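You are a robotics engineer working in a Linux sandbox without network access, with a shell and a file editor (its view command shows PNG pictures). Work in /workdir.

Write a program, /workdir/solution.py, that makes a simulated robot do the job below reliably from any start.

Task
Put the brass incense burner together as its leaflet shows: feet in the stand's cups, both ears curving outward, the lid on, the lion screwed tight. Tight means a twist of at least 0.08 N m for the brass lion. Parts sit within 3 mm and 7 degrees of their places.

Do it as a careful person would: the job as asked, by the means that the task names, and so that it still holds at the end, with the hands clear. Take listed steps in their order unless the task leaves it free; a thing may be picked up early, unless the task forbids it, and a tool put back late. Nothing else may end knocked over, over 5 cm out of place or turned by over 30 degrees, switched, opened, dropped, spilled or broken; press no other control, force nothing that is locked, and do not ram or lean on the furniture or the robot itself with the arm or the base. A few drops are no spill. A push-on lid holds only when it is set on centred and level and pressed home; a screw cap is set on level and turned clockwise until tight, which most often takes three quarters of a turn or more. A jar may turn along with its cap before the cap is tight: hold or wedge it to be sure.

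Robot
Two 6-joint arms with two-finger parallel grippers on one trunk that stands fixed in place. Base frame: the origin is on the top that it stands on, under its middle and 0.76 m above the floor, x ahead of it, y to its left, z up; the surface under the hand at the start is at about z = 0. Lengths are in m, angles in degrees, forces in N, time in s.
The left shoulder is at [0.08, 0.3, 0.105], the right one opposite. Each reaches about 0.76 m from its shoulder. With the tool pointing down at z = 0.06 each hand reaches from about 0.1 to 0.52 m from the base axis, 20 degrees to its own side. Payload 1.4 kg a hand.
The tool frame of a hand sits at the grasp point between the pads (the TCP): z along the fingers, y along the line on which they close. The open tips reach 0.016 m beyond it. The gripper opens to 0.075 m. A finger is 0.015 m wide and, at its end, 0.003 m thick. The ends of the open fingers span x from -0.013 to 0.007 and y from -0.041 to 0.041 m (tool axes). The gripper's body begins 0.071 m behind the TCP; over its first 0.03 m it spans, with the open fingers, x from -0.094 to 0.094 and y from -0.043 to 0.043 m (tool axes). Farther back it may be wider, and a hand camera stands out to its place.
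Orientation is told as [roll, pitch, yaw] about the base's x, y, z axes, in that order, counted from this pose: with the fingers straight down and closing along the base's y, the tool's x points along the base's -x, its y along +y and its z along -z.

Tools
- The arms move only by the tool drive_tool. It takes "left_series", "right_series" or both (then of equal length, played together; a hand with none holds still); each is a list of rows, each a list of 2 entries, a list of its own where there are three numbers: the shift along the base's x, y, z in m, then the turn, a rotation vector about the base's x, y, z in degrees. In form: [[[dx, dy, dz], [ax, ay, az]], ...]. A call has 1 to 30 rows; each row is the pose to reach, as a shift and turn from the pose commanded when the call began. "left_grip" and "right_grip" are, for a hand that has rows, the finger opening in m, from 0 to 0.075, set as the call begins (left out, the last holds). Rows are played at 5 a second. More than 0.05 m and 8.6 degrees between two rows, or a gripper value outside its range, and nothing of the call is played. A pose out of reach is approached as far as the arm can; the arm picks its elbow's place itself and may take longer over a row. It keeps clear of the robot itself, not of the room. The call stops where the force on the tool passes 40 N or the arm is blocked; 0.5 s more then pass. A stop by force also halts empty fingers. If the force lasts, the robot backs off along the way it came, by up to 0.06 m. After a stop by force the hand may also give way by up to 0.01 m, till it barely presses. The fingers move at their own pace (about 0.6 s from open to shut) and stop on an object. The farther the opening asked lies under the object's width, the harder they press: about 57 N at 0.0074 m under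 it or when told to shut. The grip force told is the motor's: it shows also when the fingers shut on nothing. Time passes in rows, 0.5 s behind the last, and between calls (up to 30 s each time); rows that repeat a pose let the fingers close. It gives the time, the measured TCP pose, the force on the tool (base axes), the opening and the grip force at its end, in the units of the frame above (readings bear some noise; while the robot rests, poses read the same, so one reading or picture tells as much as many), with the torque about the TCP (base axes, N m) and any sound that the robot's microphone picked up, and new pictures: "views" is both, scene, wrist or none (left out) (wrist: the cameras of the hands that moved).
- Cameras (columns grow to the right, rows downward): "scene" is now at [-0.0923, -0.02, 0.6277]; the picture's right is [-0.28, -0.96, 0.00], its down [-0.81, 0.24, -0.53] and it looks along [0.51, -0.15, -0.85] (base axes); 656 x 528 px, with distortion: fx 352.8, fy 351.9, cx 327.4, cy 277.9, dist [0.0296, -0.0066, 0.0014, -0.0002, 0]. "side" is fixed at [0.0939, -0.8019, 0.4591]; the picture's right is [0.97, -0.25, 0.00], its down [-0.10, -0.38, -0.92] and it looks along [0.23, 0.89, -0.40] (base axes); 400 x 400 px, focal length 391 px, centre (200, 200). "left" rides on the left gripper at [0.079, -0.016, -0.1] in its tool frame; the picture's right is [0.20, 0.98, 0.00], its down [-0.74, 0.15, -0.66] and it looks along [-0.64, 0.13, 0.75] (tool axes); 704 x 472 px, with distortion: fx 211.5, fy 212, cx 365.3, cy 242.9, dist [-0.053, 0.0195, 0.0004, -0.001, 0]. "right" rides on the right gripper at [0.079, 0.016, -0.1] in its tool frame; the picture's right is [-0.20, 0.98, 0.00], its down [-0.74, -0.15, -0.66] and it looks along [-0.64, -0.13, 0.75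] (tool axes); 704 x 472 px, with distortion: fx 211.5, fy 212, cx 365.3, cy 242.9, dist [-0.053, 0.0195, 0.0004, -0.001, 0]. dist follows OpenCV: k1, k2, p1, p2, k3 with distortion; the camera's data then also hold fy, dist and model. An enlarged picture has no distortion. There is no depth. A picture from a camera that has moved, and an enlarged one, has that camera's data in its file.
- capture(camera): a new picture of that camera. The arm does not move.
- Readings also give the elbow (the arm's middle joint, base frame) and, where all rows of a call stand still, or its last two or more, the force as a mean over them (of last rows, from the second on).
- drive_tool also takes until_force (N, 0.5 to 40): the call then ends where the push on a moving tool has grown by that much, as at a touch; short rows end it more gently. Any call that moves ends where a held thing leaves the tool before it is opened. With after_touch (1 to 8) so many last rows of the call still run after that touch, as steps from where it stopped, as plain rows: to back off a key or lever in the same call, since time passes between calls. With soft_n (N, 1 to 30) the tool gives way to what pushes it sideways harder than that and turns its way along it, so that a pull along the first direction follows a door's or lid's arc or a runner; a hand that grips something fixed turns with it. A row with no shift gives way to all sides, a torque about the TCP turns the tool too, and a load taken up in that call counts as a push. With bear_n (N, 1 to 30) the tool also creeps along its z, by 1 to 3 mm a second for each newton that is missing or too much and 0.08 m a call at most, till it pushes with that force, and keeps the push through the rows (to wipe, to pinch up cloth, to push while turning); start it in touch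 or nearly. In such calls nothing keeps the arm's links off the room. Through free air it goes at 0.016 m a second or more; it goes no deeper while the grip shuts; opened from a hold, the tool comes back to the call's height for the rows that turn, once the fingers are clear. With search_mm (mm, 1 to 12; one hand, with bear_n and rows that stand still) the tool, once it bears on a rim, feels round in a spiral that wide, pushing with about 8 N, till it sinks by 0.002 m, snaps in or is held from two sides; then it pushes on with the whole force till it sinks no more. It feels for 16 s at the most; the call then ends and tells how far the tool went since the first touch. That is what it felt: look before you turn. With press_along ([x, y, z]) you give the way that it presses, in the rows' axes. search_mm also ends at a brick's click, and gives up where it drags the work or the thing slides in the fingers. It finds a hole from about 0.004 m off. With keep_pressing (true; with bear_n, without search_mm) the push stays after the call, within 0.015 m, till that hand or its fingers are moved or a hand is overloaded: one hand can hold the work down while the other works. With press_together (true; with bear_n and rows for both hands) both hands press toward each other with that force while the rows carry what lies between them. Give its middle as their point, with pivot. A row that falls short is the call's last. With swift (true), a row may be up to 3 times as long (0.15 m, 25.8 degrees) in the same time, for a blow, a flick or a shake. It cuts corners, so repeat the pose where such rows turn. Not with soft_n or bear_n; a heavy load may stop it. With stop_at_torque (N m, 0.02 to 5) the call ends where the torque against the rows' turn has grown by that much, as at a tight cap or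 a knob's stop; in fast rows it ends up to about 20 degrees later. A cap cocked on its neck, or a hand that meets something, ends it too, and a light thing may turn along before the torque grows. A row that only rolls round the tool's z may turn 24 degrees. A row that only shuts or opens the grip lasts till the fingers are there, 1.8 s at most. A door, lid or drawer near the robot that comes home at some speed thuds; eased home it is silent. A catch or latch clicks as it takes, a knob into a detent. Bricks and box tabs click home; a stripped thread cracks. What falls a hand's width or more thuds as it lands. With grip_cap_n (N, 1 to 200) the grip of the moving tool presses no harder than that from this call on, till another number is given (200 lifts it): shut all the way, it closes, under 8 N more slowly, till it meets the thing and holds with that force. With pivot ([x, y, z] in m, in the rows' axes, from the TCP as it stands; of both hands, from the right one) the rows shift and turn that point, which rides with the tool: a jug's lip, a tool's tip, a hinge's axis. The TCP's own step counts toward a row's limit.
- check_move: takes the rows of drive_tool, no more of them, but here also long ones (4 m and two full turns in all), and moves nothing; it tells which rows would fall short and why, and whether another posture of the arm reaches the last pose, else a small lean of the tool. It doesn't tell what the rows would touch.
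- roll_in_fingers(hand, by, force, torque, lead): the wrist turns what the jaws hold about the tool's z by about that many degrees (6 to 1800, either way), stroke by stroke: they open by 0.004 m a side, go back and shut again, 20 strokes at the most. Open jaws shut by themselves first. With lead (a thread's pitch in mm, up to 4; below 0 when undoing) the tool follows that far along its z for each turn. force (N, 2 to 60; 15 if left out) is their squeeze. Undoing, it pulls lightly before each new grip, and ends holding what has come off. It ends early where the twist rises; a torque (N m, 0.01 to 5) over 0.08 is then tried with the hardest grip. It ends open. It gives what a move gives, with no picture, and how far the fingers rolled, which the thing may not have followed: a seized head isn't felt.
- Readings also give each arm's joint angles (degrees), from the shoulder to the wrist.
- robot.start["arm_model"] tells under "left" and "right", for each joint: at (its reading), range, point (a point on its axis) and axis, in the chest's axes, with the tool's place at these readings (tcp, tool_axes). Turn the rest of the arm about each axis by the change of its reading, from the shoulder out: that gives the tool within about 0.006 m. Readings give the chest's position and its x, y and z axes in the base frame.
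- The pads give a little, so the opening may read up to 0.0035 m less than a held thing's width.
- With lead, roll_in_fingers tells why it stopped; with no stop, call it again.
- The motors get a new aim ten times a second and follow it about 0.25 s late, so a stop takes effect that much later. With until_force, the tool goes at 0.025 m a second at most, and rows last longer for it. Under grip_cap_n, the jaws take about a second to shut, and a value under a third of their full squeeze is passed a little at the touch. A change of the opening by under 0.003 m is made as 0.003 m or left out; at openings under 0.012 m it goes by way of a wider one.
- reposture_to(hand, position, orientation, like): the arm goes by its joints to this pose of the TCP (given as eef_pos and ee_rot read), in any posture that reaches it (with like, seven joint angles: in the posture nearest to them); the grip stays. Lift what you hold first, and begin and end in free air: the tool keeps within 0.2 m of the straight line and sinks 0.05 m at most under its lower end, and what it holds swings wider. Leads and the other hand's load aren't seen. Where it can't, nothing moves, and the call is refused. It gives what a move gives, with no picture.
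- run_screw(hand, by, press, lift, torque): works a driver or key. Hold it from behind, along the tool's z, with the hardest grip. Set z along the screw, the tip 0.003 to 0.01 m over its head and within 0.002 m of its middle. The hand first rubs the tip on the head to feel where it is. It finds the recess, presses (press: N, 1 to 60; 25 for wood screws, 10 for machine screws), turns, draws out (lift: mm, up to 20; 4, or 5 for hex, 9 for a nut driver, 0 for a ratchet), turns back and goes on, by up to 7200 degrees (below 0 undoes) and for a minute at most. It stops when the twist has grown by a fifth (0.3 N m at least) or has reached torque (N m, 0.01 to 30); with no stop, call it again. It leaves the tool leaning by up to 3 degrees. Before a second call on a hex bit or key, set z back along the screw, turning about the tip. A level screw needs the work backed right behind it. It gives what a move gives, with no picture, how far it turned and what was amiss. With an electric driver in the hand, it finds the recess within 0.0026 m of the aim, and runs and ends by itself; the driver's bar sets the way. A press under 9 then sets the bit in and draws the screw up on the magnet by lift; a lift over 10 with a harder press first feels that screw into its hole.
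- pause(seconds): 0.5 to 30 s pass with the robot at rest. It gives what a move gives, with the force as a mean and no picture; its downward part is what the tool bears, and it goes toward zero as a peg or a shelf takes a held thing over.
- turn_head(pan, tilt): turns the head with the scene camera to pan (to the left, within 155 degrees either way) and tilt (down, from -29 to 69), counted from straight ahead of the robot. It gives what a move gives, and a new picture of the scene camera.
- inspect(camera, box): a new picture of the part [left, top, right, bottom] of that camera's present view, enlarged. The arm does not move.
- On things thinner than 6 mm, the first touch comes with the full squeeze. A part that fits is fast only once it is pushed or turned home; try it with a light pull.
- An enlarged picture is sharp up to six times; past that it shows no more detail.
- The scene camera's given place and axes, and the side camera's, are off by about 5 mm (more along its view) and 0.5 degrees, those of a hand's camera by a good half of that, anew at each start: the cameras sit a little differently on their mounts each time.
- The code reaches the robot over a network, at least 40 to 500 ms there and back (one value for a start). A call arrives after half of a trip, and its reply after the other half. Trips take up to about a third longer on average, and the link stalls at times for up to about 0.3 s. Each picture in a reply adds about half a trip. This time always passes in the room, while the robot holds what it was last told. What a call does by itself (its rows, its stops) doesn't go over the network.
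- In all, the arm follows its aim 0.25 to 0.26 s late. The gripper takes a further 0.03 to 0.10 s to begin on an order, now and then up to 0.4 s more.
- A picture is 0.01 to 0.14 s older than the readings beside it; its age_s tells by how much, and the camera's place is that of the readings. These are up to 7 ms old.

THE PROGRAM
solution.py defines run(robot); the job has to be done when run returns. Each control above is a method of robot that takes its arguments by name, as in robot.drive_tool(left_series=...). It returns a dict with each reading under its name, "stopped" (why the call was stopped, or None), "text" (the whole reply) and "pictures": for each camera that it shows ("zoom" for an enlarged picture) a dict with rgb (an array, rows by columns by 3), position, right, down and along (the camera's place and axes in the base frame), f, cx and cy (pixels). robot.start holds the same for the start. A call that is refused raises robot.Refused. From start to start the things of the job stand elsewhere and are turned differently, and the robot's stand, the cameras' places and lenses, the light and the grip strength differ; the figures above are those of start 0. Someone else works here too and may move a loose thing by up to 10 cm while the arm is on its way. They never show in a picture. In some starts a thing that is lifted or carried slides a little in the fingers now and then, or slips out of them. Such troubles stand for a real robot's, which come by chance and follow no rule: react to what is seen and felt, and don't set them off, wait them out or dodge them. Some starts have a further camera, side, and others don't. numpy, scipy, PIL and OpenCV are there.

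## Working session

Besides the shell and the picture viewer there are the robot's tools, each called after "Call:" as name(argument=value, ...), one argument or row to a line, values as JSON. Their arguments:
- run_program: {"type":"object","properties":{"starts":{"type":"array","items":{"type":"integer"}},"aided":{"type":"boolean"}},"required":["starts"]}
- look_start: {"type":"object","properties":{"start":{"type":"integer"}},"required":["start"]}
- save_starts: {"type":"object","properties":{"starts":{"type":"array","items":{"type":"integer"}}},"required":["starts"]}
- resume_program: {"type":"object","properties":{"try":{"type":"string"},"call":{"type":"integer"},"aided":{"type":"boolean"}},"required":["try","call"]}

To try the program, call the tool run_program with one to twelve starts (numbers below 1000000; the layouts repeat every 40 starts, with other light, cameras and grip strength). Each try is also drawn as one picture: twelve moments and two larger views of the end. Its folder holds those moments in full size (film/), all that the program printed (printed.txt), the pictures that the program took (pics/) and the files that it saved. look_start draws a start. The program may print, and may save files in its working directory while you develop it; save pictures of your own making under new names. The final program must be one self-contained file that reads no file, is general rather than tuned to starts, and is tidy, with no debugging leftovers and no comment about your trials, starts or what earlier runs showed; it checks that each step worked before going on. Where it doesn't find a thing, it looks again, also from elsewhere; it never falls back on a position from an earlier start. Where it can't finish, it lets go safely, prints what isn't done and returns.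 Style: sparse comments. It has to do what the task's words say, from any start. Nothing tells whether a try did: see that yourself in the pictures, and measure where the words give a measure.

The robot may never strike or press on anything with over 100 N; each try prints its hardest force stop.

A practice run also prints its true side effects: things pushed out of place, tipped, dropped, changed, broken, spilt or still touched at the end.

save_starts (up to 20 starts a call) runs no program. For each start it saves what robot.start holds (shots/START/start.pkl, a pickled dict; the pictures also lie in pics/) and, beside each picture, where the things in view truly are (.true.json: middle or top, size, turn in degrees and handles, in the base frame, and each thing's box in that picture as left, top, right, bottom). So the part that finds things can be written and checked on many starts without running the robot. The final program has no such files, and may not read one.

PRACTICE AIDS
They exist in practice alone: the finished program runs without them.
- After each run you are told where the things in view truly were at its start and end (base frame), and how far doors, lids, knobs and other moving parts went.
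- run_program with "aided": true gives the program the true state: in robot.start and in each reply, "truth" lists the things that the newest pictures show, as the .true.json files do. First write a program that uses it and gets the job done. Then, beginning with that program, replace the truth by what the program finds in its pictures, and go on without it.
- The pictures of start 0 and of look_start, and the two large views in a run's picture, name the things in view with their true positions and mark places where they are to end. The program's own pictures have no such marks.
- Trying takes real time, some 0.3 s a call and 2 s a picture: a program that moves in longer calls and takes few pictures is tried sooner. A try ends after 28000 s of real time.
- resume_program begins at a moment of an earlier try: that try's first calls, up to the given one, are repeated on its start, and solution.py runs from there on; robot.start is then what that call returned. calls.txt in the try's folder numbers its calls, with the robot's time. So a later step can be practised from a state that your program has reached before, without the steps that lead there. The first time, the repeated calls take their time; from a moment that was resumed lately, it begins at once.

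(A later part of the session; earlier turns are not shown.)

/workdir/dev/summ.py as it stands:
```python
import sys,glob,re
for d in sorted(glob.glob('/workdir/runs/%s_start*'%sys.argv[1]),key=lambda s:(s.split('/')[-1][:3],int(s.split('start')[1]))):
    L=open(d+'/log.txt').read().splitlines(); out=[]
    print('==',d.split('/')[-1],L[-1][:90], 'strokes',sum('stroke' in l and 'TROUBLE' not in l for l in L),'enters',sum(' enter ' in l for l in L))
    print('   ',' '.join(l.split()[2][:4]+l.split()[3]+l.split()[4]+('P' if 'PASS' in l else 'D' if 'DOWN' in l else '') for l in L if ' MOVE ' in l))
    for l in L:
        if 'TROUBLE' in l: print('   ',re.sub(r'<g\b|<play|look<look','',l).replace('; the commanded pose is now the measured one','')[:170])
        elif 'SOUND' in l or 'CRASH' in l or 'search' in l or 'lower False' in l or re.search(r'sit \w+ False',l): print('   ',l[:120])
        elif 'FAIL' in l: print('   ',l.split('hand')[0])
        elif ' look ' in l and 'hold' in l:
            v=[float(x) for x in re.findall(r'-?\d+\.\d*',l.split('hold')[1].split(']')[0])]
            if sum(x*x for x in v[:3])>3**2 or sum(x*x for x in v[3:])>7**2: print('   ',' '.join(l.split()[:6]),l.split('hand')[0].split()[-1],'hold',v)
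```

Call:
run_program(
  starts=[4,5,6,8,9,10,11,12,13,15],
  aided=true,
)

```text
start 4: the program ran to its end; ended at 1142 s after 476 calls; force stops 0; side effects: none; picture: runs/034_start4/film.png
truly, at the start (base frame, m): burner stand middle [0.332, -0.035, 0.017], turned -45.0 degrees; burner bowl middle [0.391, -0.238, 0.052], turned -20.0 degrees; burner lid middle [0.246, 0.066, 0.025], turned 166.0 degrees; burner ear middle [0.206, -0.061, 0.012], turned -33.0 degrees; burner ear middle [0.565, -0.147, 0.053], turned 38.0 degrees; brass lion middle [0.383, 0.055, 0.01], turned 94.0 degrees; wooden ear block middle [0.532, -0.129, 0.014], turned -52.0 degrees; burner leaflet middle [0.522, 0.112, 0.133], turned -45.0 degrees; sweets box leaflet middle [0.637, 0.326, 0.133], turned 135.0 degrees; dining chair middle [0.526, -0.313, -0.342], turned -132.0 degrees
truly, at the end (base frame, m): burner stand middle [0.332, -0.035, 0.017], turned -45.0 degrees; burner bowl middle [0.333, -0.035, 0.078], turned 75.0 degrees; burner lid middle [0.332, -0.034, 0.148], turned -20.0 degrees; burner ear middle [0.314, -0.105, 0.128], turned -105.0 degrees; burner ear middle [0.351, 0.035, 0.128], turned 75.0 degrees; brass lion middle [0.333, -0.033, 0.192], turned -15.0 degrees; fish sauce bottle cap middle [-0.12, -0.163, 0.264], turned 155.0 degrees; fish sauce bottle middle [-0.12, -0.163, 0.134], turned 155.0 degrees
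Trying again: a pose is out of reach
Trying again: the left arm did not get there
Trying again: stopped in row 5 (right hand): the held thing left the tool; the commanded pose is now the measured one
Trying again: there is no way to move the lion
Trying again: the lion is not where it was expected
Trying again: the lion is not where it was expected
Trying again: the lion is not where it was expected
Trying again: the lion is not where it was expected
Trying again: the lion is not where it was expected
Not done: the lion is not in its place; the lion is not screwed tight

start 5: the program ran to its end; ended at 1281 s after 557 calls; force stops 0; side effects: none; picture: runs/034_start5/film.png
truly, at the start (base frame, m): burner stand middle [0.318, 0.063, 0.017], turned -39.0 degrees; burner bowl middle [0.389, -0.155, 0.052], turned -40.0 degrees; burner lid middle [0.201, 0.117, 0.025], turned 44.0 degrees; burner ear middle [0.197, -0.071, 0.012], turned -40.0 degrees; burner ear middle [0.501, -0.064, 0.053], turned 56.0 degrees; brass lion middle [0.274, -0.042, 0.01], turned 74.0 degrees; burner leaflet middle [0.528, 0.188, 0.133], turned -46.0 degrees; wooden ear block middle [0.463, -0.057, 0.014], turned -34.0 degrees; sweets box leaflet middle [0.637, 0.397, 0.133], turned 135.0 degrees; dining chair middle [0.526, -0.242, -0.342], turned -132.0 degrees
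truly, at the end (base frame, m): burner stand middle [0.318, 0.063, 0.017], turned -39.0 degrees; burner bowl middle [0.318, 0.064, 0.078], turned 80.0 degrees; burner lid middle [0.317, 0.064, 0.148], turned -56.0 degrees; burner ear middle [0.305, -0.008, 0.128], turned -100.0 degrees; burner ear middle [0.33, 0.135, 0.128], turned 80.0 degrees; brass lion middle [0.316, 0.063, 0.189], turned 130.0 degrees; burner leaflet middle [0.528, 0.188, 0.133], turned -46.0 degrees
Trying again: the fingers missed the lion
Trying again: the left arm did not get there
Trying again: the fingers missed the lion
Trying again: the left arm did not get there
The burner is assembled.

start 6: the program ran to its end; ended at 1167 s after 598 calls; force stops 0; side effects: none; picture: runs/034_start6/film.png
truly, at the start (base frame, m): burner stand middle [0.323, 0.04, 0.017], turned -47.0 degrees; burner bowl middle [0.344, -0.179, 0.052], turned -56.0 degrees; burner lid middle [0.288, 0.196, 0.025], turned 55.0 degrees; burner ear middle [0.203, 0.052, 0.012], turned 125.0 degrees; burner ear middle [0.462, -0.107, 0.053], turned 37.0 degrees; brass lion middle [0.232, -0.069, 0.01], turned -27.0 degrees; burner leaflet middle [0.524, 0.185, 0.133], turned -45.0 degrees; wooden ear block middle [0.429, -0.088, 0.014], turned -53.0 degrees; sweets box leaflet middle [0.637, 0.397, 0.133], turned 135.0 degrees; dining chair middle [0.526, -0.242, -0.342], turned -132.0 degrees
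truly, at the end (base frame, m): burner stand middle [0.323, 0.04, 0.017], turned -47.0 degrees; burner bowl middle [0.324, 0.041, 0.078], turned 73.0 degrees; burner lid middle [0.324, 0.041, 0.148], turned -64.0 degrees; burner ear middle [0.302, -0.028, 0.128], turned -107.0 degrees; burner ear middle [0.345, 0.11, 0.128], turned 73.0 degrees; brass lion middle [0.323, 0.041, 0.189], turned 92.0 degrees
Trying again: the lion does not go into its place
The burner is assembled.

start 8: the program ran to its end; ended at 1528 s after 688 calls; force stops 0; side effects: none; picture: runs/034_start8/film.png
truly, at the start (base frame, m): burner stand middle [0.164, -0.101, 0.017], turned 164.0 degrees; burner bowl middle [0.392, -0.276, 0.052], turned -32.0 degrees; burner lid middle [0.252, 0.028, 0.025], turned -103.0 degrees; burner ear middle [0.463, -0.16, 0.053], turned 43.0 degrees; burner ear middle [0.342, -0.045, 0.012], turned 115.0 degrees; brass lion middle [0.245, -0.188, 0.023], turned -44.0 degrees; wooden ear block middle [0.476, -0.196, 0.014], turned -47.0 degrees; lotus seed dish middle [0.576, 0.527, 0.023], turned 145.0 degrees; burner leaflet middle [0.487, 0.077, 0.133], turned -45.0 degrees; sweets box leaflet middle [0.602, 0.291, 0.133], turned 135.0 degrees; dining chair middle [0.267, 0.568, -0.342], turned 45.0 degrees; dining chair middle [0.491, -0.348, -0.342], turned -132.0 degrees; sweets box lid middle [0.601, 0.707, 0.041], turned 135.0 degrees
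truly, at the end (base frame, m): burner stand middle [0.164, -0.101, 0.017], turned 164.0 degrees; burner bowl middle [0.165, -0.101, 0.078], turned 43.0 degrees; burner lid middle [0.164, -0.1, 0.148], turned 80.0 degrees; burner ear middle [0.217, -0.051, 0.128], turned 43.0 degrees; burner ear middle [0.112, -0.151, 0.128], turned -137.0 degrees; brass lion middle [0.166, -0.1, 0.189], turned -76.0 degrees; fish sauce bottle cap middle [-0.156, -0.198, 0.264], turned 155.0 degrees; fish sauce bottle middle [-0.156, -0.198, 0.134], turned 155.0 degrees
Trying again: stopped in row 10 (right hand): the held thing left the tool; the commanded pose is now the measured one
Trying again: stopped in row 10 (left hand): the held thing left the tool; the commanded pose is now the measured one
Trying again: no clear way for the arm
Trying again: no clear way for the arm
The burner is assembled.

start 9: the program ran to its end; ended at 1089 s after 549 calls; force stops 0; side effects: none; picture: runs/034_start9/film.png
truly, at the start (base frame, m): burner stand middle [0.137, -0.039, 0.017], turned 79.0 degrees; burner bowl middle [0.246, -0.286, 0.052], turned -53.0 degrees; burner lid middle [0.393, -0.052, 0.025], turned 71.0 degrees; burner ear middle [0.298, -0.067, 0.012], turned 14.0 degrees; burner ear middle [0.412, -0.277, 0.053], turned 5.0 degrees; brass lion middle [0.39, 0.054, 0.01], turned 35.0 degrees; wooden ear block middle [0.394, -0.243, 0.014], turned -85.0 degrees; burner leaflet middle [0.549, -0.14, 0.133], turned -90.0 degrees
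truly, at the end (base frame, m): burner stand middle [0.137, -0.039, 0.017], turned 79.0 degrees; burner bowl middle [0.137, -0.038, 0.078], turned 78.0 degrees; burner lid middle [0.137, -0.039, 0.148], turned -131.0 degrees; burner ear middle [0.121, -0.109, 0.128], turned -102.0 degrees; burner ear middle [0.152, 0.033, 0.128], turned 78.0 degrees; brass lion middle [0.137, -0.041, 0.189], turned 169.0 degrees; wooden ear block middle [0.394, -0.242, 0.014], turned -85.0 degrees; fish sauce bottle cap middle [-0.1, 0.12, 0.264], turned 110.0 degrees
Trying again: stopped in row 5 (left hand): the held thing left the tool; the commanded pose is now the measured one
The burner is assembled.

start 10: the program ran to its end; ended at 1264 s after 540 calls; force stops 0; side effects: none; picture: runs/034_start10/film.png
truly, at the start (base frame, m): burner stand middle [0.332, 0.035, 0.017], turned -45.0 degrees; burner bowl middle [0.262, -0.164, 0.052], turned -41.0 degrees; burner lid middle [0.238, 0.125, 0.025], turned 141.0 degrees; burner ear middle [0.437, -0.037, 0.053], turned 65.0 degrees; burner ear middle [0.501, -0.067, 0.053], turned 65.0 degrees; brass lion middle [0.17, -0.036, 0.01], turned -107.0 degrees; burner leaflet middle [0.522, 0.183, 0.133], turned -45.0 degrees; wooden ear block middle [0.462, -0.066, 0.014], turned -25.0 degrees; sweets box leaflet middle [0.637, 0.397, 0.133], turned 135.0 degrees; dining chair middle [0.526, -0.242, -0.342], turned -132.0 degrees
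truly, at the end (base frame, m): burner stand middle [0.332, 0.035, 0.017], turned -45.0 degrees; burner bowl middle [0.333, 0.036, 0.078], turned 75.0 degrees; burner lid middle [0.332, 0.036, 0.148], turned -23.0 degrees; burner ear middle [0.313, -0.034, 0.128], turned -105.0 degrees; burner ear middle [0.351, 0.106, 0.128], turned 75.0 degrees; brass lion middle [0.33, 0.038, 0.189], turned 46.0 degrees
Trying again: the bowl is not where it was expected
The burner is assembled.

start 11: the program ran to its end; ended at 1221 s after 584 calls; force stops 0; side effects: none; picture: runs/034_start11/film.png
truly, at the start (base frame, m): burner stand middle [0.36, -0.11, 0.017], turned -90.0 degrees; burner bowl middle [0.181, -0.16, 0.052], turned -61.0 degrees; burner lid middle [0.35, 0.044, 0.025], turned 141.0 degrees; burner ear middle [0.412, -0.288, 0.053], turned -30.0 degrees; burner ear middle [0.443, -0.137, 0.012], turned 100.0 degrees; brass lion middle [0.21, -0.03, 0.01], turned 69.0 degrees; wooden ear block middle [0.381, -0.31, 0.014], turned -120.0 degrees; burner leaflet middle [0.599, -0.14, 0.133], turned -90.0 degrees; dining chair middle [0.301, -0.443, -0.342], turned -177.0 degrees; dining chair middle [0.19, 0.378, -0.342], turned 2.0 degrees
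truly, at the end (base frame, m): burner stand middle [0.36, -0.11, 0.017], turned -90.0 degrees; burner bowl middle [0.36, -0.111, 0.078], turned 30.0 degrees; burner lid middle [0.36, -0.111, 0.148], turned 80.0 degrees; burner ear middle [0.423, -0.075, 0.128], turned 30.0 degrees; burner ear middle [0.297, -0.147, 0.128], turned -150.0 degrees; brass lion middle [0.359, -0.113, 0.189], turned 129.0 degrees; wooden ear block middle [0.38, -0.31, 0.014], turned -120.0 degrees; fish sauce bottle cap middle [-0.05, 0.12, 0.264], turned 110.0 degrees; fish sauce bottle middle [-0.05, 0.12, 0.134], turned 110.0 degrees
Trying again: stopped in row 6 (right hand): the held thing left the tool; the commanded pose is now the measured one
The burner is assembled.

start 12: the program ran to its end; ended at 1113 s after 529 calls; force stops 0; side effects: none; picture: runs/034_start12/film.png
truly, at the start (base frame, m): burner stand middle [0.297, 0.071, 0.017], turned -45.0 degrees; burner bowl middle [0.385, -0.076, 0.052], turned -57.0 degrees; burner lid middle [0.226, 0.229, 0.025], turned -53.0 degrees; burner ear middle [0.25, -0.022, 0.012], turned -137.0 degrees; burner ear middle [0.499, -0.007, 0.053], turned 40.0 degrees; brass lion middle [0.149, 0.134, 0.01], turned 165.0 degrees; burner leaflet middle [0.487, 0.218, 0.133], turned -45.0 degrees; wooden ear block middle [0.465, 0.01, 0.014], turned -50.0 degrees; sweets box leaflet middle [0.602, 0.432, 0.133], turned 135.0 degrees; dining chair middle [0.491, -0.207, -0.342], turned -132.0 degrees
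truly, at the end (base frame, m): burner stand middle [0.297, 0.071, 0.017], turned -45.0 degrees; burner bowl middle [0.297, 0.071, 0.078], turned 75.0 degrees; burner lid middle [0.296, 0.072, 0.148], turned -170.0 degrees; burner ear middle [0.278, 0.001, 0.128], turned -105.0 degrees; burner ear middle [0.315, 0.141, 0.128], turned 75.0 degrees; brass lion middle [0.294, 0.072, 0.189], turned 95.0 degrees; burner leaflet middle [0.487, 0.218, 0.133], turned -45.0 degrees
Trying again: the bowl is not where it was expected
The burner is assembled.

start 13: the program ran to its end; ended at 1311 s after 667 calls; force stops 0; side effects: none; picture: runs/034_start13/film.png
truly, at the start (base frame, m): burner stand middle [0.332, 0.035, 0.017], turned -45.0 degrees; burner bowl middle [0.349, -0.182, 0.052], turned -41.0 degrees; burner lid middle [0.281, 0.168, 0.025], turned -105.0 degrees; burner ear middle [0.236, -0.012, 0.012], turned -89.0 degrees; burner ear middle [0.487, -0.096, 0.053], turned 59.0 degrees; brass lion middle [0.2, 0.077, 0.01], turned -97.0 degrees; burner leaflet middle [0.522, 0.183, 0.133], turned -45.0 degrees; wooden ear block middle [0.449, -0.092, 0.014], turned -31.0 degrees; sweets box leaflet middle [0.637, 0.397, 0.133], turned 135.0 degrees; dining chair middle [0.526, -0.242, -0.342], turned -132.0 degrees
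truly, at the end (base frame, m): burner stand middle [0.332, 0.035, 0.017], turned -45.0 degrees; burner bowl middle [0.333, 0.036, 0.078], turned 74.0 degrees; burner lid middle [0.332, 0.036, 0.148], turned 133.0 degrees; burner ear middle [0.313, -0.034, 0.128], turned -106.0 degrees; burner ear middle [0.352, 0.105, 0.128], turned 74.0 degrees; brass lion middle [0.331, 0.038, 0.189], turned 47.0 degrees
Trying again: a pose is out of reach
Trying again: a pose is out of reach
Trying again: a pose is out of reach
Trying again: a pose is out of reach
The burner is assembled.

start 15: the program ran to its end; ended at 1119 s after 587 calls; force stops 0; side effects: none; picture: runs/034_start15/film.png
truly, at the start (base frame, m): burner stand middle [0.319, -0.034, 0.017], turned -46.0 degrees; burner bowl middle [0.399, -0.252, 0.052], turned -56.0 degrees; burner lid middle [0.249, 0.082, 0.025], turned 155.0 degrees; burner ear middle [0.475, -0.137, 0.053], turned 40.0 degrees; burner ear middle [0.52, -0.191, 0.053], turned 40.0 degrees; brass lion middle [0.201, 0.003, 0.01], turned -30.0 degrees; wooden ear block middle [0.486, -0.173, 0.014], turned -50.0 degrees; lotus seed dish middle [0.576, 0.527, 0.023], turned 145.0 degrees; burner leaflet middle [0.487, 0.077, 0.133], turned -45.0 degrees; sweets box leaflet middle [0.602, 0.291, 0.133], turned 135.0 degrees; dining chair middle [0.491, -0.348, -0.342], turned -132.0 degrees; dining chair middle [0.267, 0.568, -0.342], turned 45.0 degrees; sweets box lid middle [0.601, 0.707, 0.041], turned 135.0 degrees
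truly, at the end (base frame, m): burner stand middle [0.319, -0.034, 0.017], turned -46.0 degrees; burner bowl middle [0.319, -0.034, 0.078], turned 73.0 degrees; burner lid middle [0.319, -0.033, 0.148], turned 13.0 degrees; burner ear middle [0.298, -0.103, 0.128], turned -107.0 degrees; burner ear middle [0.339, 0.036, 0.128], turned 73.0 degrees; brass lion middle [0.317, -0.032, 0.189], turned 39.0 degrees; fish sauce bottle cap middle [-0.156, -0.198, 0.264], turned 155.0 degrees
The burner is assembled.
```

```bash
cd /workdir/dev; python3 summ.py 034 | cut -c1-170 | awk '/^==/{n=0} {n++; if(n<16) print}'
```

```text
== 034_start4 1141 END calls 476 cpu 176 ['the lion is not in its place', 'the lion is not screwed tight strokes 0 enters 0
    lion5.8rD bowl0.2r ear7.7rP ear0.4l ear0.2r lid0.1r lion2.7l lion13.1lD lion14.1lD lid1.6r lid1.4r lionnone- lionnone- lion4.3r lion2.8l lionnone- lionnone-
     628 TROUBLE a pose is out of reach @ slide<align<seat
     673 TROUBLE the left arm did not get there @ travel<put_down<deliver
     775 TROUBLE stopped in row 5 (right hand): the held thing left the tool @ play<follow<travel
     896 TROUBLE there is no way to move the lion @ shoving<advance<work<run
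     938 TROUBLE the lion is not where it was expected @ <approach<shove
     938  look 61 r FAIL x2 lion:0.01/0.40 
     976 TROUBLE the lion is not where it was expected @ <approach<pick<advance
     976  look 62 r FAIL x2 lion:0.01/0.40 
    1036 TROUBLE the lion is not where it was expected @ <approach<pick<advance
    1036  look 65 l FAIL x2 lion:0.07/0.40 
    1084 TROUBLE the lion is not where it was expected @ <approach<shove
    1084  look 66 r FAIL x2 lion:0.12/0.44 
    1123 TROUBLE the lion is not where it was expected @ <approach<shove
== 034_start5 1279 END calls 557 cpu 147 [] strokes 15 enters 1
    lion6.1lD bowl0.4r ear0.1r ear6.8rP ear0.2l lid0.1r lion1.3l lion2.4l lion3.0r
     586 TROUBLE the fingers missed the lion @ grasp<pick<advance
     608 TROUBLE the left arm did not get there @ travel<park<withdraw
     655 TROUBLE the fingers missed the lion @ grasp<pick<advance
     677 TROUBLE the left arm did not get there @ travel<park<withdraw
== 034_start6 1165 END calls 598 cpu 153 [] strokes 16 enters 1
    lion6.5rD bowl0.5r ear0.1r ear6.3lP ear0.1r lid0.1r lion3.0r lion3.2r
     596   lower False [ 0.3  0.7  3.8  0.9 -0.6 -0.2]
     618   lower False [ 0.6  0.6  4.1  1.1 -0.7 -0.1]
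     634   lower False [ 0.6  0.9  4.1  1.4 -0.8  0.1]
     634 TROUBLE the lion does not go into its place @ seat<deliver<advance
== 034_start8 1526 END calls 688 cpu 277 [] strokes 18 enters 1
    ear12.0rD bowl0.8r bowl6.7rD lion6.7lD lion15.5rD lion6.4rD bowl0.6l ear6.2rP ear3.4l ear0.3r lid0.2l lion3.3l
    98 look 7 r ok x1 ear:0.66/0.77 hold [-3.2, 4.8, -0.4, 0.3, -0.7, 6.3]
     163 TROUBLE stopped in row 10 (right hand): the held thing left the tool @ play<follow<travel
    221 look 15 r ok x29 bowl:0.62/0.54 hold [-48.0, -0.3, 3.3, -0.0, -28.1, -2.1]
     330 TROUBLE stopped in row 10 (left hand): the held thing left the tool @ play<follow<travel
    862 look 61 l ok x1 lid:0.75/0.77 hold [1.8, -0.1, 2.6, 0.2, -0.6, -0.1]
     990 TROUBLE no clear way for the arm @ travel<park<survey<work
    1000 TROUBLE no clear way for the arm @ travel<park<withdraw
== 034_start9 1088 END calls 549 cpu 172 [] strokes 15 enters 1
    bowl1.2r ear5.5rP ear0.1l ear0.2r lid0.2l lid0.2l lion2.7lD lion5.1r
     380 TROUBLE stopped in row 5 (left hand): the held thing left the tool @ play<follow<travel
    427 look 40 l ok x1 lid:0.71/0.76 hold [2.1, -0.0, 3.4, -0.2, -1.0, -0.1]
== 034_start10 1262 END calls 540 cpu 176 [] strokes 15 enters 1
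    bowl0.4l bowl1.0l ear0.2r ear9.7rP ear5.0lP ear0.1r lid0.1r lion2.1r
      87 TROUBLE the bowl is not where it was expected @ <approach<pick<advance
      87  look 5 l FAIL x2 bowl:0.03/0.03 
== 034_start11 1219 END calls 584 cpu 143 [] strokes 14 enters 1
    ear12.7rD bowl0.2l ear0.2r ear6.6lP ear0.9r lid0.1l lion4.1r lion5.1r
    179 look 13 l ok x2 bowl:0.55/0.58 hold [7.7, -0.2, 9.2, -1.0, -1.1, -1.3]
    432 look 35 r ok x1 ear:0.50/-1.00 hold [-0.7, -1.1, 2.8, -0.2, 0.4, -1.2]
     607 TROUBLE stopped in row 6 (right hand): the held thing left the tool @ play<follow<slide<pick
    666 look 52 r ok x1 lion:0.65/-1.00 hold [-2.6, -0.6, 1.6, -2.8, -3.6, -2.3]
     704   lower False [ 1.1 -0.   4.2  1.2 -1.6 -1.2]
== 034_start12 1112 END calls 529 cpu 128 [] strokes 16 enters 1
    bowl0.6r ear0.1r ear6.4rP ear1.2l ear1.8l lid0.1r lion4.3l
     372 TROUBLE the bowl is not where it was expected @ <watch<lower
     372  look 30 l FAIL x30 bowl:0.21/0.18 stand:0.34/0.69 ear:-1.00/0.23 ear:0.82/0.75 
== 034_start13 1310 END calls 667 cpu 130 [] strokes 15 enters 1
    bowl0.4r ear0.2r ear7.7lP ear0.9r ear1.5r ear2.4r ear4.6r ear8.4rP ear4.8lP ear0.1r lid0.2r lion0.9l
     343 TROUBLE a pose is out of reach @ slide<lower<seat
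     397 TROUBLE a pose is out of reach @ slide<lower<seat
     479 TROUBLE a pose is out of reach @ slide<lower<seat
     531 TROUBLE a pose is out of reach @ slide<lower<seat
== 034_start15 1118 END calls 587 cpu 150 [] strokes 15 enters 1
    bowl0.4r ear0.2r ear9.6rP ear5.1lP ear0.2r lid0.1r lion6.2lD lion0.7l
     615   lower False [-0.9 -1.9  4.6 -1.6 -0.9  0.2]
```

```bash
cd /workdir/dev && wc -l src/*.py && cat mkd.sh mk.sh summ.py && python3 summ.py 034 | head -150
```

```text
    81 src/00_math.py
    75 src/10_kin.py
   108 src/20_mesh.py
    98 src/25_parts.py
   250 src/30_vision.py
    35 src/35_pictures.py
   120 src/37_search.py
    99 src/40_arm.py
   166 src/45_hand.py
   301 src/50_table.py
   171 src/55_paths.py
   116 src/60_plan.py
   265 src/65_steps.py
   170 src/70_handle.py
   155 src/80_screw.py
   127 src/89_job.py
  2337 total
#!/bin/bash
cd /workdir/dev; cat src/[0-8]*.py exp/dbg.py exp/full.py > ../solution.py
for a in "$@"; do echo "$a" >> ../solution.py; done
python3 -c "import ast;ast.parse(open('/workdir/solution.py').read())" && echo built
#!/bin/bash
cd /workdir/dev; cat "$@" > ../solution.py
import sys,glob,re
for d in sorted(glob.glob('/workdir/runs/%s_start*'%sys.argv[1]),key=lambda s:(s.split('/')[-1][:3],int(s.split('start')[1]))):
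    L=open(d+'/log.txt').read().splitlines(); out=[]
    print('==',d.split('/')[-1],L[-1][:90], 'strokes',sum('stroke' in l and 'TROUBLE' not in l for l in L),'enters',sum(' enter ' in l for l in L))
    print('   ',' '.join(l.split()[2][:4]+l.split()[3]+l.split()[4]+('P' if 'PASS' in l else 'D' if 'DOWN' in l else '') for l in L if ' MOVE ' in l))
    for l in L:
        if 'TROUBLE' in l: print('   ',re.sub(r'<g\b|<play|look<look','',l).replace('; the commanded pose is now the measured one','')[:170])
        elif 'SOUND' in l or 'CRASH' in l or 'search' in l or 'lower False' in l or re.search(r'sit \w+ False',l): print('   ',l[:120])
        elif 'FAIL' in l: print('   ',l.split('hand')[0])
        elif ' look ' in l and 'hold' in l:
            v=[float(x) for x in re.findall(r'-?\d+\.\d*',l.split('hold')[1].split(']')[0])]
            if sum(x*x for x in v[:3])>3**2 or sum(x*x for x in v[3:])>7**2: print('   ',' '.join(l.split()[:6]),l.split('hand')[0].split()[-1],'hold',v)
== 034_start4 1141 END calls 476 cpu 176 ['the lion is not in its place', 'the lion is not screwed tight strokes 0 enters 0
    lion5.8rD bowl0.2r ear7.7rP ear0.4l ear0.2r lid0.1r lion2.7l lion13.1lD lion14.1lD lid1.6r lid1.4r lionnone- lionnone- lion4.3r lion2.8l lionnone- lionnone-
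     628 TROUBLE a pose is out of reach @ slide<align<seat
     673 TROUBLE the left arm did not get there @ travel<put_down<deliver
     775 TROUBLE stopped in row 5 (right hand): the held thing left the tool @ play<follow<travel
     896 TROUBLE there is no way to move the lion @ shoving<advance<work<run
     938 TROUBLE the lion is not where it was expected @ <approach<shove
     938  look 61 r FAIL x2 lion:0.01/0.40 
     976 TROUBLE the lion is not where it was expected @ <approach<pick<advance
     976  look 62 r FAIL x2 lion:0.01/0.40 
    1036 TROUBLE the lion is not where it was expected @ <approach<pick<advance
    1036  look 65 l FAIL x2 lion:0.07/0.40 
    1084 TROUBLE the lion is not where it was expected @ <approach<shove
    1084  look 66 r FAIL x2 lion:0.12/0.44 
    1123 TROUBLE the lion is not where it was expected @ <approach<shove
    1123  look 67 r FAIL x2 lion:0.11/0.45 
== 034_start5 1279 END calls 557 cpu 147 [] strokes 15 enters 1
    lion6.1lD bowl0.4r ear0.1r ear6.8rP ear0.2l lid0.1r lion1.3l lion2.4l lion3.0r
     586 TROUBLE the fingers missed the lion @ grasp<pick<advance
     608 TROUBLE the left arm did not get there @ travel<park<withdraw
     655 TROUBLE the fingers missed the lion @ grasp<pick<advance
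     677 TROUBLE the left arm did not get there @ travel<park<withdraw
== 034_start6 1165 END calls 598 cpu 153 [] strokes 16 enters 1
    lion6.5rD bowl0.5r ear0.1r ear6.3lP ear0.1r lid0.1r lion3.0r lion3.2r
     596   lower False [ 0.3  0.7  3.8  0.9 -0.6 -0.2]
     618   lower False [ 0.6  0.6  4.1  1.1 -0.7 -0.1]
     634   lower False [ 0.6  0.9  4.1  1.4 -0.8  0.1]
     634 TROUBLE the lion does not go into its place @ seat<deliver<advance
== 034_start8 1526 END calls 688 cpu 277 [] strokes 18 enters 1
    ear12.0rD bowl0.8r bowl6.7rD lion6.7lD lion15.5rD lion6.4rD bowl0.6l ear6.2rP ear3.4l ear0.3r lid0.2l lion3.3l
    98 look 7 r ok x1 ear:0.66/0.77 hold [-3.2, 4.8, -0.4, 0.3, -0.7, 6.3]
     163 TROUBLE stopped in row 10 (right hand): the held thing left the tool @ play<follow<travel
    221 look 15 r ok x29 bowl:0.62/0.54 hold [-48.0, -0.3, 3.3, -0.0, -28.1, -2.1]
     330 TROUBLE stopped in row 10 (left hand): the held thing left the tool @ play<follow<travel
    862 look 61 l ok x1 lid:0.75/0.77 hold [1.8, -0.1, 2.6, 0.2, -0.6, -0.1]
     990 TROUBLE no clear way for the arm @ travel<park<survey<work
    1000 TROUBLE no clear way for the arm @ travel<park<withdraw
== 034_start9 1088 END calls 549 cpu 172 [] strokes 15 enters 1
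    bowl1.2r ear5.5rP ear0.1l ear0.2r lid0.2l lid0.2l lion2.7lD lion5.1r
     380 TROUBLE stopped in row 5 (left hand): the held thing left the tool @ play<follow<travel
    427 look 40 l ok x1 lid:0.71/0.76 hold [2.1, -0.0, 3.4, -0.2, -1.0, -0.1]
== 034_start10 1262 END calls 540 cpu 176 [] strokes 15 enters 1
    bowl0.4l bowl1.0l ear0.2r ear9.7rP ear5.0lP ear0.1r lid0.1r lion2.1r
      87 TROUBLE the bowl is not where it was expected @ <approach<pick<advance
      87  look 5 l FAIL x2 bowl:0.03/0.03 
== 034_start11 1219 END calls 584 cpu 143 [] strokes 14 enters 1
    ear12.7rD bowl0.2l ear0.2r ear6.6lP ear0.9r lid0.1l lion4.1r lion5.1r
    179 look 13 l ok x2 bowl:0.55/0.58 hold [7.7, -0.2, 9.2, -1.0, -1.1, -1.3]
    432 look 35 r ok x1 ear:0.50/-1.00 hold [-0.7, -1.1, 2.8, -0.2, 0.4, -1.2]
     607 TROUBLE stopped in row 6 (right hand): the held thing left the tool @ play<follow<slide<pick
    666 look 52 r ok x1 lion:0.65/-1.00 hold [-2.6, -0.6, 1.6, -2.8, -3.6, -2.3]
     704   lower False [ 1.1 -0.   4.2  1.2 -1.6 -1.2]
== 034_start12 1112 END calls 529 cpu 128 [] strokes 16 enters 1
    bowl0.6r ear0.1r ear6.4rP ear1.2l ear1.8l lid0.1r lion4.3l
     372 TROUBLE the bowl is not where it was expected @ <watch<lower
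     372  look 30 l FAIL x30 bowl:0.21/0.18 stand:0.34/0.69 ear:-1.00/0.23 ear:0.82/0.75 
== 034_start13 1310 END calls 667 cpu 130 [] strokes 15 enters 1
    bowl0.4r ear0.2r ear7.7lP ear0.9r ear1.5r ear2.4r ear4.6r ear8.4rP ear4.8lP ear0.1r lid0.2r lion0.9l
     343 TROUBLE a pose is out of reach @ slide<lower<seat
     397 TROUBLE a pose is out of reach @ slide<lower<seat
     479 TROUBLE a pose is out of reach @ slide<lower<seat
     531 TROUBLE a pose is out of reach @ slide<lower<seat
== 034_start15 1118 END calls 587 cpu 150 [] strokes 15 enters 1
    bowl0.4r ear0.2r ear9.6rP ear5.1lP ear0.2r lid0.1r lion6.2lD lion0.7l
     615   lower False [-0.9 -1.9  4.6 -1.6 -0.9  0.2]
```

```bash
cd /workdir/dev && cat src/00_math.py src/10_kin.py src/20_mesh.py src/25_parts.py
```

```text
import collections
import contextlib
import functools
import itertools
import operator
import types

import cv2
import numpy as np
from scipy.linalg import block_diag
from scipy.spatial import ConvexHull, cKDTree
from scipy.spatial.distance import cdist
from scipy.spatial.transform import Rotation

MM = 0.001
DEG = np.pi / 180
EX, EY, EZ = np.eye(3)
AROUND = np.vstack([np.eye(3), -np.eye(3)])
first = operator.itemgetter(0)


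# ---------------------------------------------------------------- poses

def unit(v):
    v = np.asarray(v, float)
    return v / np.maximum(np.linalg.norm(v, axis=-1, keepdims=True), 1e-12)


def wrap(angle, period=2 * np.pi):
    return (angle + period / 2) % period - period / 2


def rot(vector):
    return cv2.Rodrigues(np.asarray(vector, float))[0]


def rotvec(matrix):
    return Rotation.from_matrix(matrix).as_rotvec()


def pose(position=(0, 0, 0), axes=None):
    out = np.eye(4)
    out[:3, 3] = position
    if axes is not None:
        out[:3, :3] = axes
    return out


def inv(T):
    return pose(-T[:3, :3].T @ T[:3, 3], T[:3, :3].T)


def apply(T, points):
    if T.ndim == 2:
        return np.asarray(points) @ T[:3, :3].T + T[:3, 3]
    return points @ np.swapaxes(T[..., :3, :3], -1, -2) + T[..., None, :3, 3]


def nudge(T, step):
    """T shifted by step[:3] and turned about its own origin by step[3:], in outer axes."""
    return pose(T[:3, 3] + step[:3], rot(step[3:]) @ T[:3, :3])


def offset(T, origin):
    """The step that nudges origin onto T."""
    return np.r_[T[:3, 3] - origin[:3, 3], rotvec(T[:3, :3] @ origin[:3, :3].T)]


def lever(arm):
    """Turns a step about one origin into the same step about an origin that lies arm from it."""
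    return np.block([[np.eye(3), np.cross(np.eye(3), arm).T], [np.zeros((3, 3)), np.eye(3)]])


def shifted(T, shift):
    T = T.copy()
    T[..., :3, 3] += shift
    return T


def yaw_of(T):
    return np.arctan2(T[1, 0], T[0, 0])


# ---------------------------------------------------------------- kinematics

TOOL_DOWN = np.diag([-1.0, 1.0, -1.0])
JOINTS = [0, 1, 3, 4, 5, 6]


class Chain:
    """One arm: yaw, three parallel pitch joints, wrist swing and roll."""

    def __init__(self, model, chest):
        self.at = np.array(model["at"])[JOINTS] * DEG
        self.limits = np.array(model["range"])[JOINTS] * DEG
        self.points = np.array(model["point"])[JOINTS] + chest
        self.axes = unit(np.array(model["axis"])[JOINTS])
        axes = Rotation.from_matrix(np.array(model["tool_axes"]).T).as_matrix()
        self.tool = pose(np.array(model["tcp"]) + chest, axes)
        self.level = np.array([0, 0, 90, 0, 90, 0]) * DEG
        tool, p, a = self.frames(self.level)
        self.sign = np.sign([a[0, 2], a[1, 1], a[2, 1], a[3, 1], -a[4, 2], a[5, 0]])
        wrist = np.array([p[4, 0], p[0, 1], p[5, 2]])
        self.base, self.shoulder = p[0], p[1] - [p[0, 0], p[0, 1], 0]
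        self.upper = complex(*(p[2] - p[1])[[2, 0]])
        self.fore = complex(*(p[3] - p[2])[[2, 0]])
        self.neck = wrist[0] - p[3, 0]
        self.wrist = apply(inv(tool), wrist)

    def frames(self, q):
        T, points, axes = np.eye(4), [], []
        for point, axis, turn in zip(self.points, self.axes, q - self.at):
            points.append(apply(T, point))
            axes.append(T[:3, :3] @ axis)
            R = rot(axis * turn)
            T = T @ pose(point - R @ point, R)
        return T @ self.tool, np.array(points), np.array(axes)

    def fk(self, q):
        return self.frames(q)[0]

    def jacobian(self, q):
        tool, points, axes = self.frames(q)
        return np.vstack([np.cross(axes, tool[:3, 3] - points).T, axes.T])

    def ik(self, T):
        """Joint angles for one pose or a stack of poses; NaN where out of reach."""
        w = T[..., :3, :3] @ self.wrist + T[..., :3, 3]
        dx, dy = w[..., 0] - self.base[0], w[..., 1] - self.base[1]
        yaw = np.arctan2(dy, dx)
        c, s = np.cos(yaw)[..., None], np.sin(yaw)[..., None]
        ahead = c * T[..., 0, :3] + s * T[..., 1, :3]
        left = c * T[..., 1, :3] - s * T[..., 0, :3]
        swing = -np.arcsin(np.clip(left[..., 2], -1, 1))
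        pitch = np.arctan2(-T[..., 2, 2], ahead[..., 2])
        roll = np.arctan2(left[..., 0], left[..., 1])
        goal = (w[..., 2] + self.neck * np.sin(pitch) - self.shoulder[2]
                + 1j * (np.hypot(dx, dy) - self.neck * np.cos(pitch) - self.shoulder[0]))
        a, b = abs(self.upper), abs(self.fore)
        with np.errstate(invalid="ignore"):
            bend = np.arccos((np.abs(goal) ** 2 - a * a - b * b) / (2 * a * b))
        elbow = bend - np.angle(self.fore / self.upper)
        lift = np.angle(goal / (self.upper + self.fore * np.exp(1j * np.nan_to_num(elbow))))
        return self.level + self.sign * np.stack([yaw, lift, elbow, pitch - lift - elbow, swing, roll], -1)

    def skeleton(self, q):
        """Shoulder, elbow, the forearm's end and the wrist, for one posture or a stack of them."""
        yaw, lift, elbow, pitch = np.moveaxis((q - self.level) * self.sign, -1, 0)[:4]
        links = [np.full_like(yaw, complex(*self.shoulder[[2, 0]]), complex), self.upper * np.exp(1j * lift),
                 self.fore * np.exp(1j * (lift + elbow)), 1j * self.neck * np.exp(1j * (lift + elbow + pitch))]
        p, yaw = np.cumsum(np.stack(links, -1), -1), yaw[..., None]
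        return np.stack([self.base[0] + p.imag * np.cos(yaw), self.base[1] + p.imag * np.sin(yaw), p.real], -1)

    def room(self, q):
        """Least distance of the joints from their ends."""
        return np.nan_to_num(np.minimum(q - self.limits[:, 0], self.limits[:, 1] - q).min(-1), nan=-9.0)


# ---------------------------------------------------------------- meshes (millimetres in, metres out)

def lathe(profile, at=(0, 0, 0), axis=EZ, sides=48):
    """Rings of a turned body, from (radius, height) pairs that run counter-clockwise round its section."""
    axis = unit(axis)
    u = unit(np.cross(EY if abs(axis[1]) < 0.9 else EZ, axis))
    turn = np.arange(sides)[:, None] * 2 * np.pi / sides
    circle = np.cos(turn) * u + np.sin(turn) * np.cross(axis, u)
    return np.array([at + max(r, 1e-3) * circle + h * axis for r, h in profile])


def rod(start, end, r0, r1=None, sides=12):
    axis = np.subtract(end, start)
    length = np.linalg.norm(axis)
    return lathe([(0, 0), (r0, 0), (r1 or r0, length), (0, length)], start, axis, sides)


def egg(centre, radii, lean=0, sides=20):
    arc = np.linspace(0, np.pi, sides // 2 + 1)
    ball = lathe(zip(np.sin(arc), -np.cos(arc)), sides=sides)
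    return (ball * radii) @ rot(EX * lean * DEG).T + centre


def oblong(x, y, z, half_x, half_y, lean=0):
    corners = np.array([[1, -1, 0], [1, 1, 0], [-1, 1, 0], [-1, -1, 0]]) * [half_x, half_y, 0]
    return corners @ rot(EY * lean * DEG).T + [x, y, z]


def capped(rings):
    rings = np.array(rings, float)
    ends = [r.mean(0) + (r - r.mean(0)) * 1e-4 for r in (rings[0], rings[-1])]
    return np.array([ends[0], *rings, ends[1]])


def box(x, y, z0, z1, half_x, half_y):
    return capped([oblong(x, y, z, half_x, half_y) for z in (z0, z1)])


def thinned(points, spacing):
    return points[np.unique(np.round(points[:, :3] / spacing), axis=0, return_index=True)[1]]


def directions(count):
    """Unit vectors spread evenly over the sphere."""
    z, turn = (2 * np.arange(count) + 1) / count - 1, np.arange(count) * np.pi * (3 - 5 ** 0.5)
    return np.c_[np.sqrt(1 - z * z) * np.cos(turn), np.sqrt(1 - z * z) * np.sin(turn), z]


class Shape:
    """Quads and edges of a body that is made of several stacks of rings."""

    def __init__(self, stacks, crease=32, tone="brass", spacing=2):
        self.tone, self.spacing = tone, spacing * MM
        quads, normals, edges, sides = [], [], [], []
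        for rings in stacks:
            rings = rings * MM
            ahead = np.roll(rings, -1, 1)
            q = np.stack([rings[:-1], ahead[:-1], ahead[1:], rings[1:]], 2)
            n = unit(np.cross(q[:, :, 2] - q[:, :, 0], q[:, :, 3] - q[:, :, 1]))
            quads.append(q.reshape(-1, 4, 3))
            normals.append(n.reshape(-1, 3))
            edges += [np.stack([rings[1:-1], ahead[1:-1]], 2), np.stack([rings[:-1], rings[1:]], 2)]
            sides += [np.stack([n[:-1], n[1:]], 2), np.stack([n, np.roll(n, 1, 1)], 2)]
        self.quads, self.normals = np.concatenate(quads), np.concatenate(normals)
        self.edges = np.concatenate([e.reshape(-1, 2, 3) for e in edges])
        self.sides = np.concatenate([s.reshape(-1, 2, 3) for s in sides])
        self.sharp = (self.sides[:, 0] * self.sides[:, 1]).sum(1) < np.cos(crease * DEG)
        corners = self.quads.reshape(-1, 3)
        self.middle = (corners.min(0) + corners.max(0)) / 2
        self.half = corners.max(0) - self.middle
        self.radius = np.linalg.norm(corners - self.middle, axis=1).max()

    def surface(self):
        """Points all over the surface, each with its normal."""
        points = []
        for q, normal in zip(self.quads, self.normals):
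            lengths = np.linalg.norm(q - np.roll(q, -1, 0), axis=1) / self.spacing * 1.5
            s = np.linspace(0, 1, int(lengths[::2].max()) + 2)[:, None, None]
            t = np.linspace(0, 1, int(lengths[1::2].max()) + 2)[:, None]
            grid = ((q[0] + s * (q[1] - q[0])) * (1 - t) + (q[3] + s * (q[2] - q[3])) * t).reshape(-1, 3)
            points.append(np.c_[grid, np.broadcast_to(normal, grid.shape)])
        return thinned(np.concatenate(points), self.spacing)

    def cloud(self):
        return self.surface[:, :3].copy()

    def sparse(self):
        return thinned(self.cloud, self.radius / 10)

    def trees(self):
        return cKDTree(self.cloud), cKDTree(thinned(self.cloud, 0.006))

    def hull(self):
        return self.cloud[ConvexHull(self.cloud).vertices]

    def depth(self, points):
        """How deep the deepest of these points lies inside."""
        points = points[(np.abs(points - self.middle) < self.half).all(1)]
        distances, index = self.trees[0].query(points)
        depths = ((self.cloud[index] - points) * self.surface[index, 3:]).sum(1)
        return depths[depths > 0.8 * distances].max(initial=0)


# ---------------------------------------------------------------- the parts

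FEET = np.array([[38 * np.cos(a), 38 * np.sin(a), 0] for a in np.radians([30, 150, 270])])
SOCKET_OUT, SOCKET_TOP, TENON = 57, 78.3, 17
NECK_TOP, KNOB_TOP, STUD_TOP = 104.2, 42.8, 50


def stand_shape():
    spool = [(0, 0), (63.7, 0), (63.7, 7.2), (56, 9.5), (47, 14), (49.8, 16.6), (61, 21.4), (60.6, 25.8),
             (59.6, 26.4), (0, 26.4)]
    cup = [(0, 26), (12, 26.39), (12, 34.4), (8.2, 34.4), (8.2, 26.5), (0, 26.5)]
    return Shape([lathe(spool)] + [lathe(cup, at, sides=24) for at in FEET])


def bowl_shape():
    belly = [(0, 30), (14, 30), (28.4, 33.9), (39.3, 41.2), (45.4, 49.8), (47.2, 58), (47.3, 68.5), (42.1, 77.1),
             (35.5, 83.3), (29, 88.3), (29, NECK_TOP), (26, NECK_TOP), (26, 60), (0, 60)]
    leg = [(0, 0), (4.2, 0), (6.4, 1.7), (7.4, 9), (6, 17.7), (6.8, 22.4), (9.9, 34), (4.2, 45.3), (0, 45.3)]
    socket = [(51.8, 7.3, 9.3), (SOCKET_TOP, 7.3, 9.3), (SOCKET_TOP, 5.4, 7.4), (75.5, 4.3, 6.3), (58, 4.3, 6.3)]
    return Shape([lathe(belly)] + [lathe(leg, at, sides=16) for at in FEET]
                 + [capped([oblong(x, 0, *ring) for ring in socket]) for x in (SOCKET_OUT, -SOCKET_OUT)])


def lid_shape():
    dome = [(0, 0), (23.4, 0), (25, 6.8), (33.8, 6.8), (34, 8.3), (30.7, 15.6), (26.2, 20.6), (21.3, 25),
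            (15.7, 27.4), (10.8, 29), (10.8, KNOB_TOP), (0, KNOB_TOP)]
    stud = [(0, 42.3), (2.8, KNOB_TOP), (2.8, 49), (2.1, STUD_TOP), (0, STUD_TOP)]
    return Shape([lathe(dome), lathe(stud, sides=16)])


def ear_shape():
    """Origin at the shoulder, tenon down, curving toward x."""
    tenon = [(-TENON, 2.6, 4.7), (2.2 - TENON, 4, 6), (0, 4, 6), (0, 5.5, 9)]
    blade = [(5.5, 17, -5.5, 17, 9), (7.7, 33, -3.5, 33.3, 11), (13.8, 46, 2.6, 48.1, 13),
             (23.6, 55.4, 12.6, 60.5, 15), (33.6, 57.9, 22.6, 65.9, 13)]
    rings = [oblong(0, 0, *ring) for ring in tenon]
    rings += [[[xi, -w, zi], [xi, w, zi], [xo, w, zo], [xo, -w, zo]] for xi, zi, xo, zo, w in blade]
    return Shape([capped(rings)], crease=8)


def lion_shape():
    """Origin under the base, facing -y."""
    stacks = [lathe([(0, 5), (3.1, 5), (3.1, 0), (12, 0), (12, 11), (0, 11)], sides=32),
              egg([0, 2.5, 20.8], [9.3, 14, 10.3], 9, 24), egg([0, -7.5, 35.7], [11, 10.4, 9.9], 0, 24),
              egg([0, -16.8, 32.1], [6.1, 3.5, 4.4], 0, 16),
              rod([0, 12.6, 25.9], [0, 16.2, 29.6], 3.2, 4.3), rod([0, 16.2, 29.6], [0, 12, 39], 4.3, 1.9)]
    stacks += [rod([x, -9.1, 10.5], [x, -9.1, 25.1], 2.9) for x in (-6, 6)]
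    stacks += [egg([10.4 * np.sin(a), -2.7, 35.1 + 10.4 * np.cos(a)], 1.9, 0, 10)
               for a in np.arange(-4, 5) * 31.7 * DEG]
    return Shape(stacks, crease=50)


def block_shape():
    return Shape([box(0, 0, 0, 12, 70, 35)] + [box(x, 0, 11.9, 28, 16.5, 16.5) for x in (-35, 35)],
                 tone="wood", spacing=2.5)


def leaflet_shape():
    """Origin in the middle of its front edge. The room behind it counts as part of it."""
    return Shape([capped([oblong(0, 225, 0, 210, 225), oblong(0, 293, 265, 210, 157)])], spacing=8)


SHAPES = {"stand": stand_shape(), "bowl": bowl_shape(), "lid": lid_shape(), "ear": ear_shape(),
          "lion": lion_shape(), "block": block_shape(), "leaflet": leaflet_shape()}

# Which of its own directions points down when a part rests on the table, the usual ways first.
UPRIGHT = (0, 0, -1)
RESTS = {"stand": [UPRIGHT], "bowl": [UPRIGHT], "block": [UPRIGHT], "lid": [UPRIGHT, (0.81, 0, 0.59)],
         "ear": [(-0.03, 1, -0.09), (-0.03, -1, -0.09), (0.93, 0, -0.38), (-0.92, 0, 0.38)],
         "lion": [UPRIGHT, (-0.95, 0.3, 0.11), (0.95, 0.3, 0.11), (1, -0.1, 0.1), (-1, -0.1, 0.1), (0, -0.97, -0.25)]}


def resting(kind, down, xy=(0, 0), yaw=0):
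    """The pose of a part that rests on the table with its middle over xy."""
    shape, down = SHAPES[kind], unit(down)
    axes = rot(EZ * yaw) @ rot(unit(np.cross(down, -EZ)) * np.arccos(-down[2]))
    return pose([*(xy - (axes @ shape.middle)[:2]), -(shape.hull @ axes[2]).min()], axes)


# Sections of a finger: z, the x of its sloping edge, and the y of its inner and outer face.
FINGER = np.array([(-60, -79, 2.7, 24.4), (-52.5, -63.3, 2.3, 23.3), (-39.5, -50, 1.7, 18.6), (-23.5, -36, 0.9, 11.5),
                   (-7.5, -22, 0, 5.7), (14.2, -2.2, -1, 2.3)])


def finger_section(z):
    return [np.interp(z, FINGER[:, 0], column) for column in FINGER.T[1:]]


def fingers_shape(gap):
    """Both fingers in the hand's frame, gap millimetres apart."""
    rings = np.array([[[6.3, gap / 2 + inner, z], [6.3, gap / 2 + outer, z], [far, gap / 2 + outer, z],
                       [far, gap / 2 + inner, z]] for z, far, inner, outer in FINGER])
    return Shape([capped(rings), capped(rings[:, ::-1] * [1, -1, 1])], crease=50, tone="dark", spacing=4)


PALM = Shape([box(-43, 0, -87, -61, 50, 50), rod([-44, 0, -200], [-44, 0, -87], 32)], tone="dark")
```

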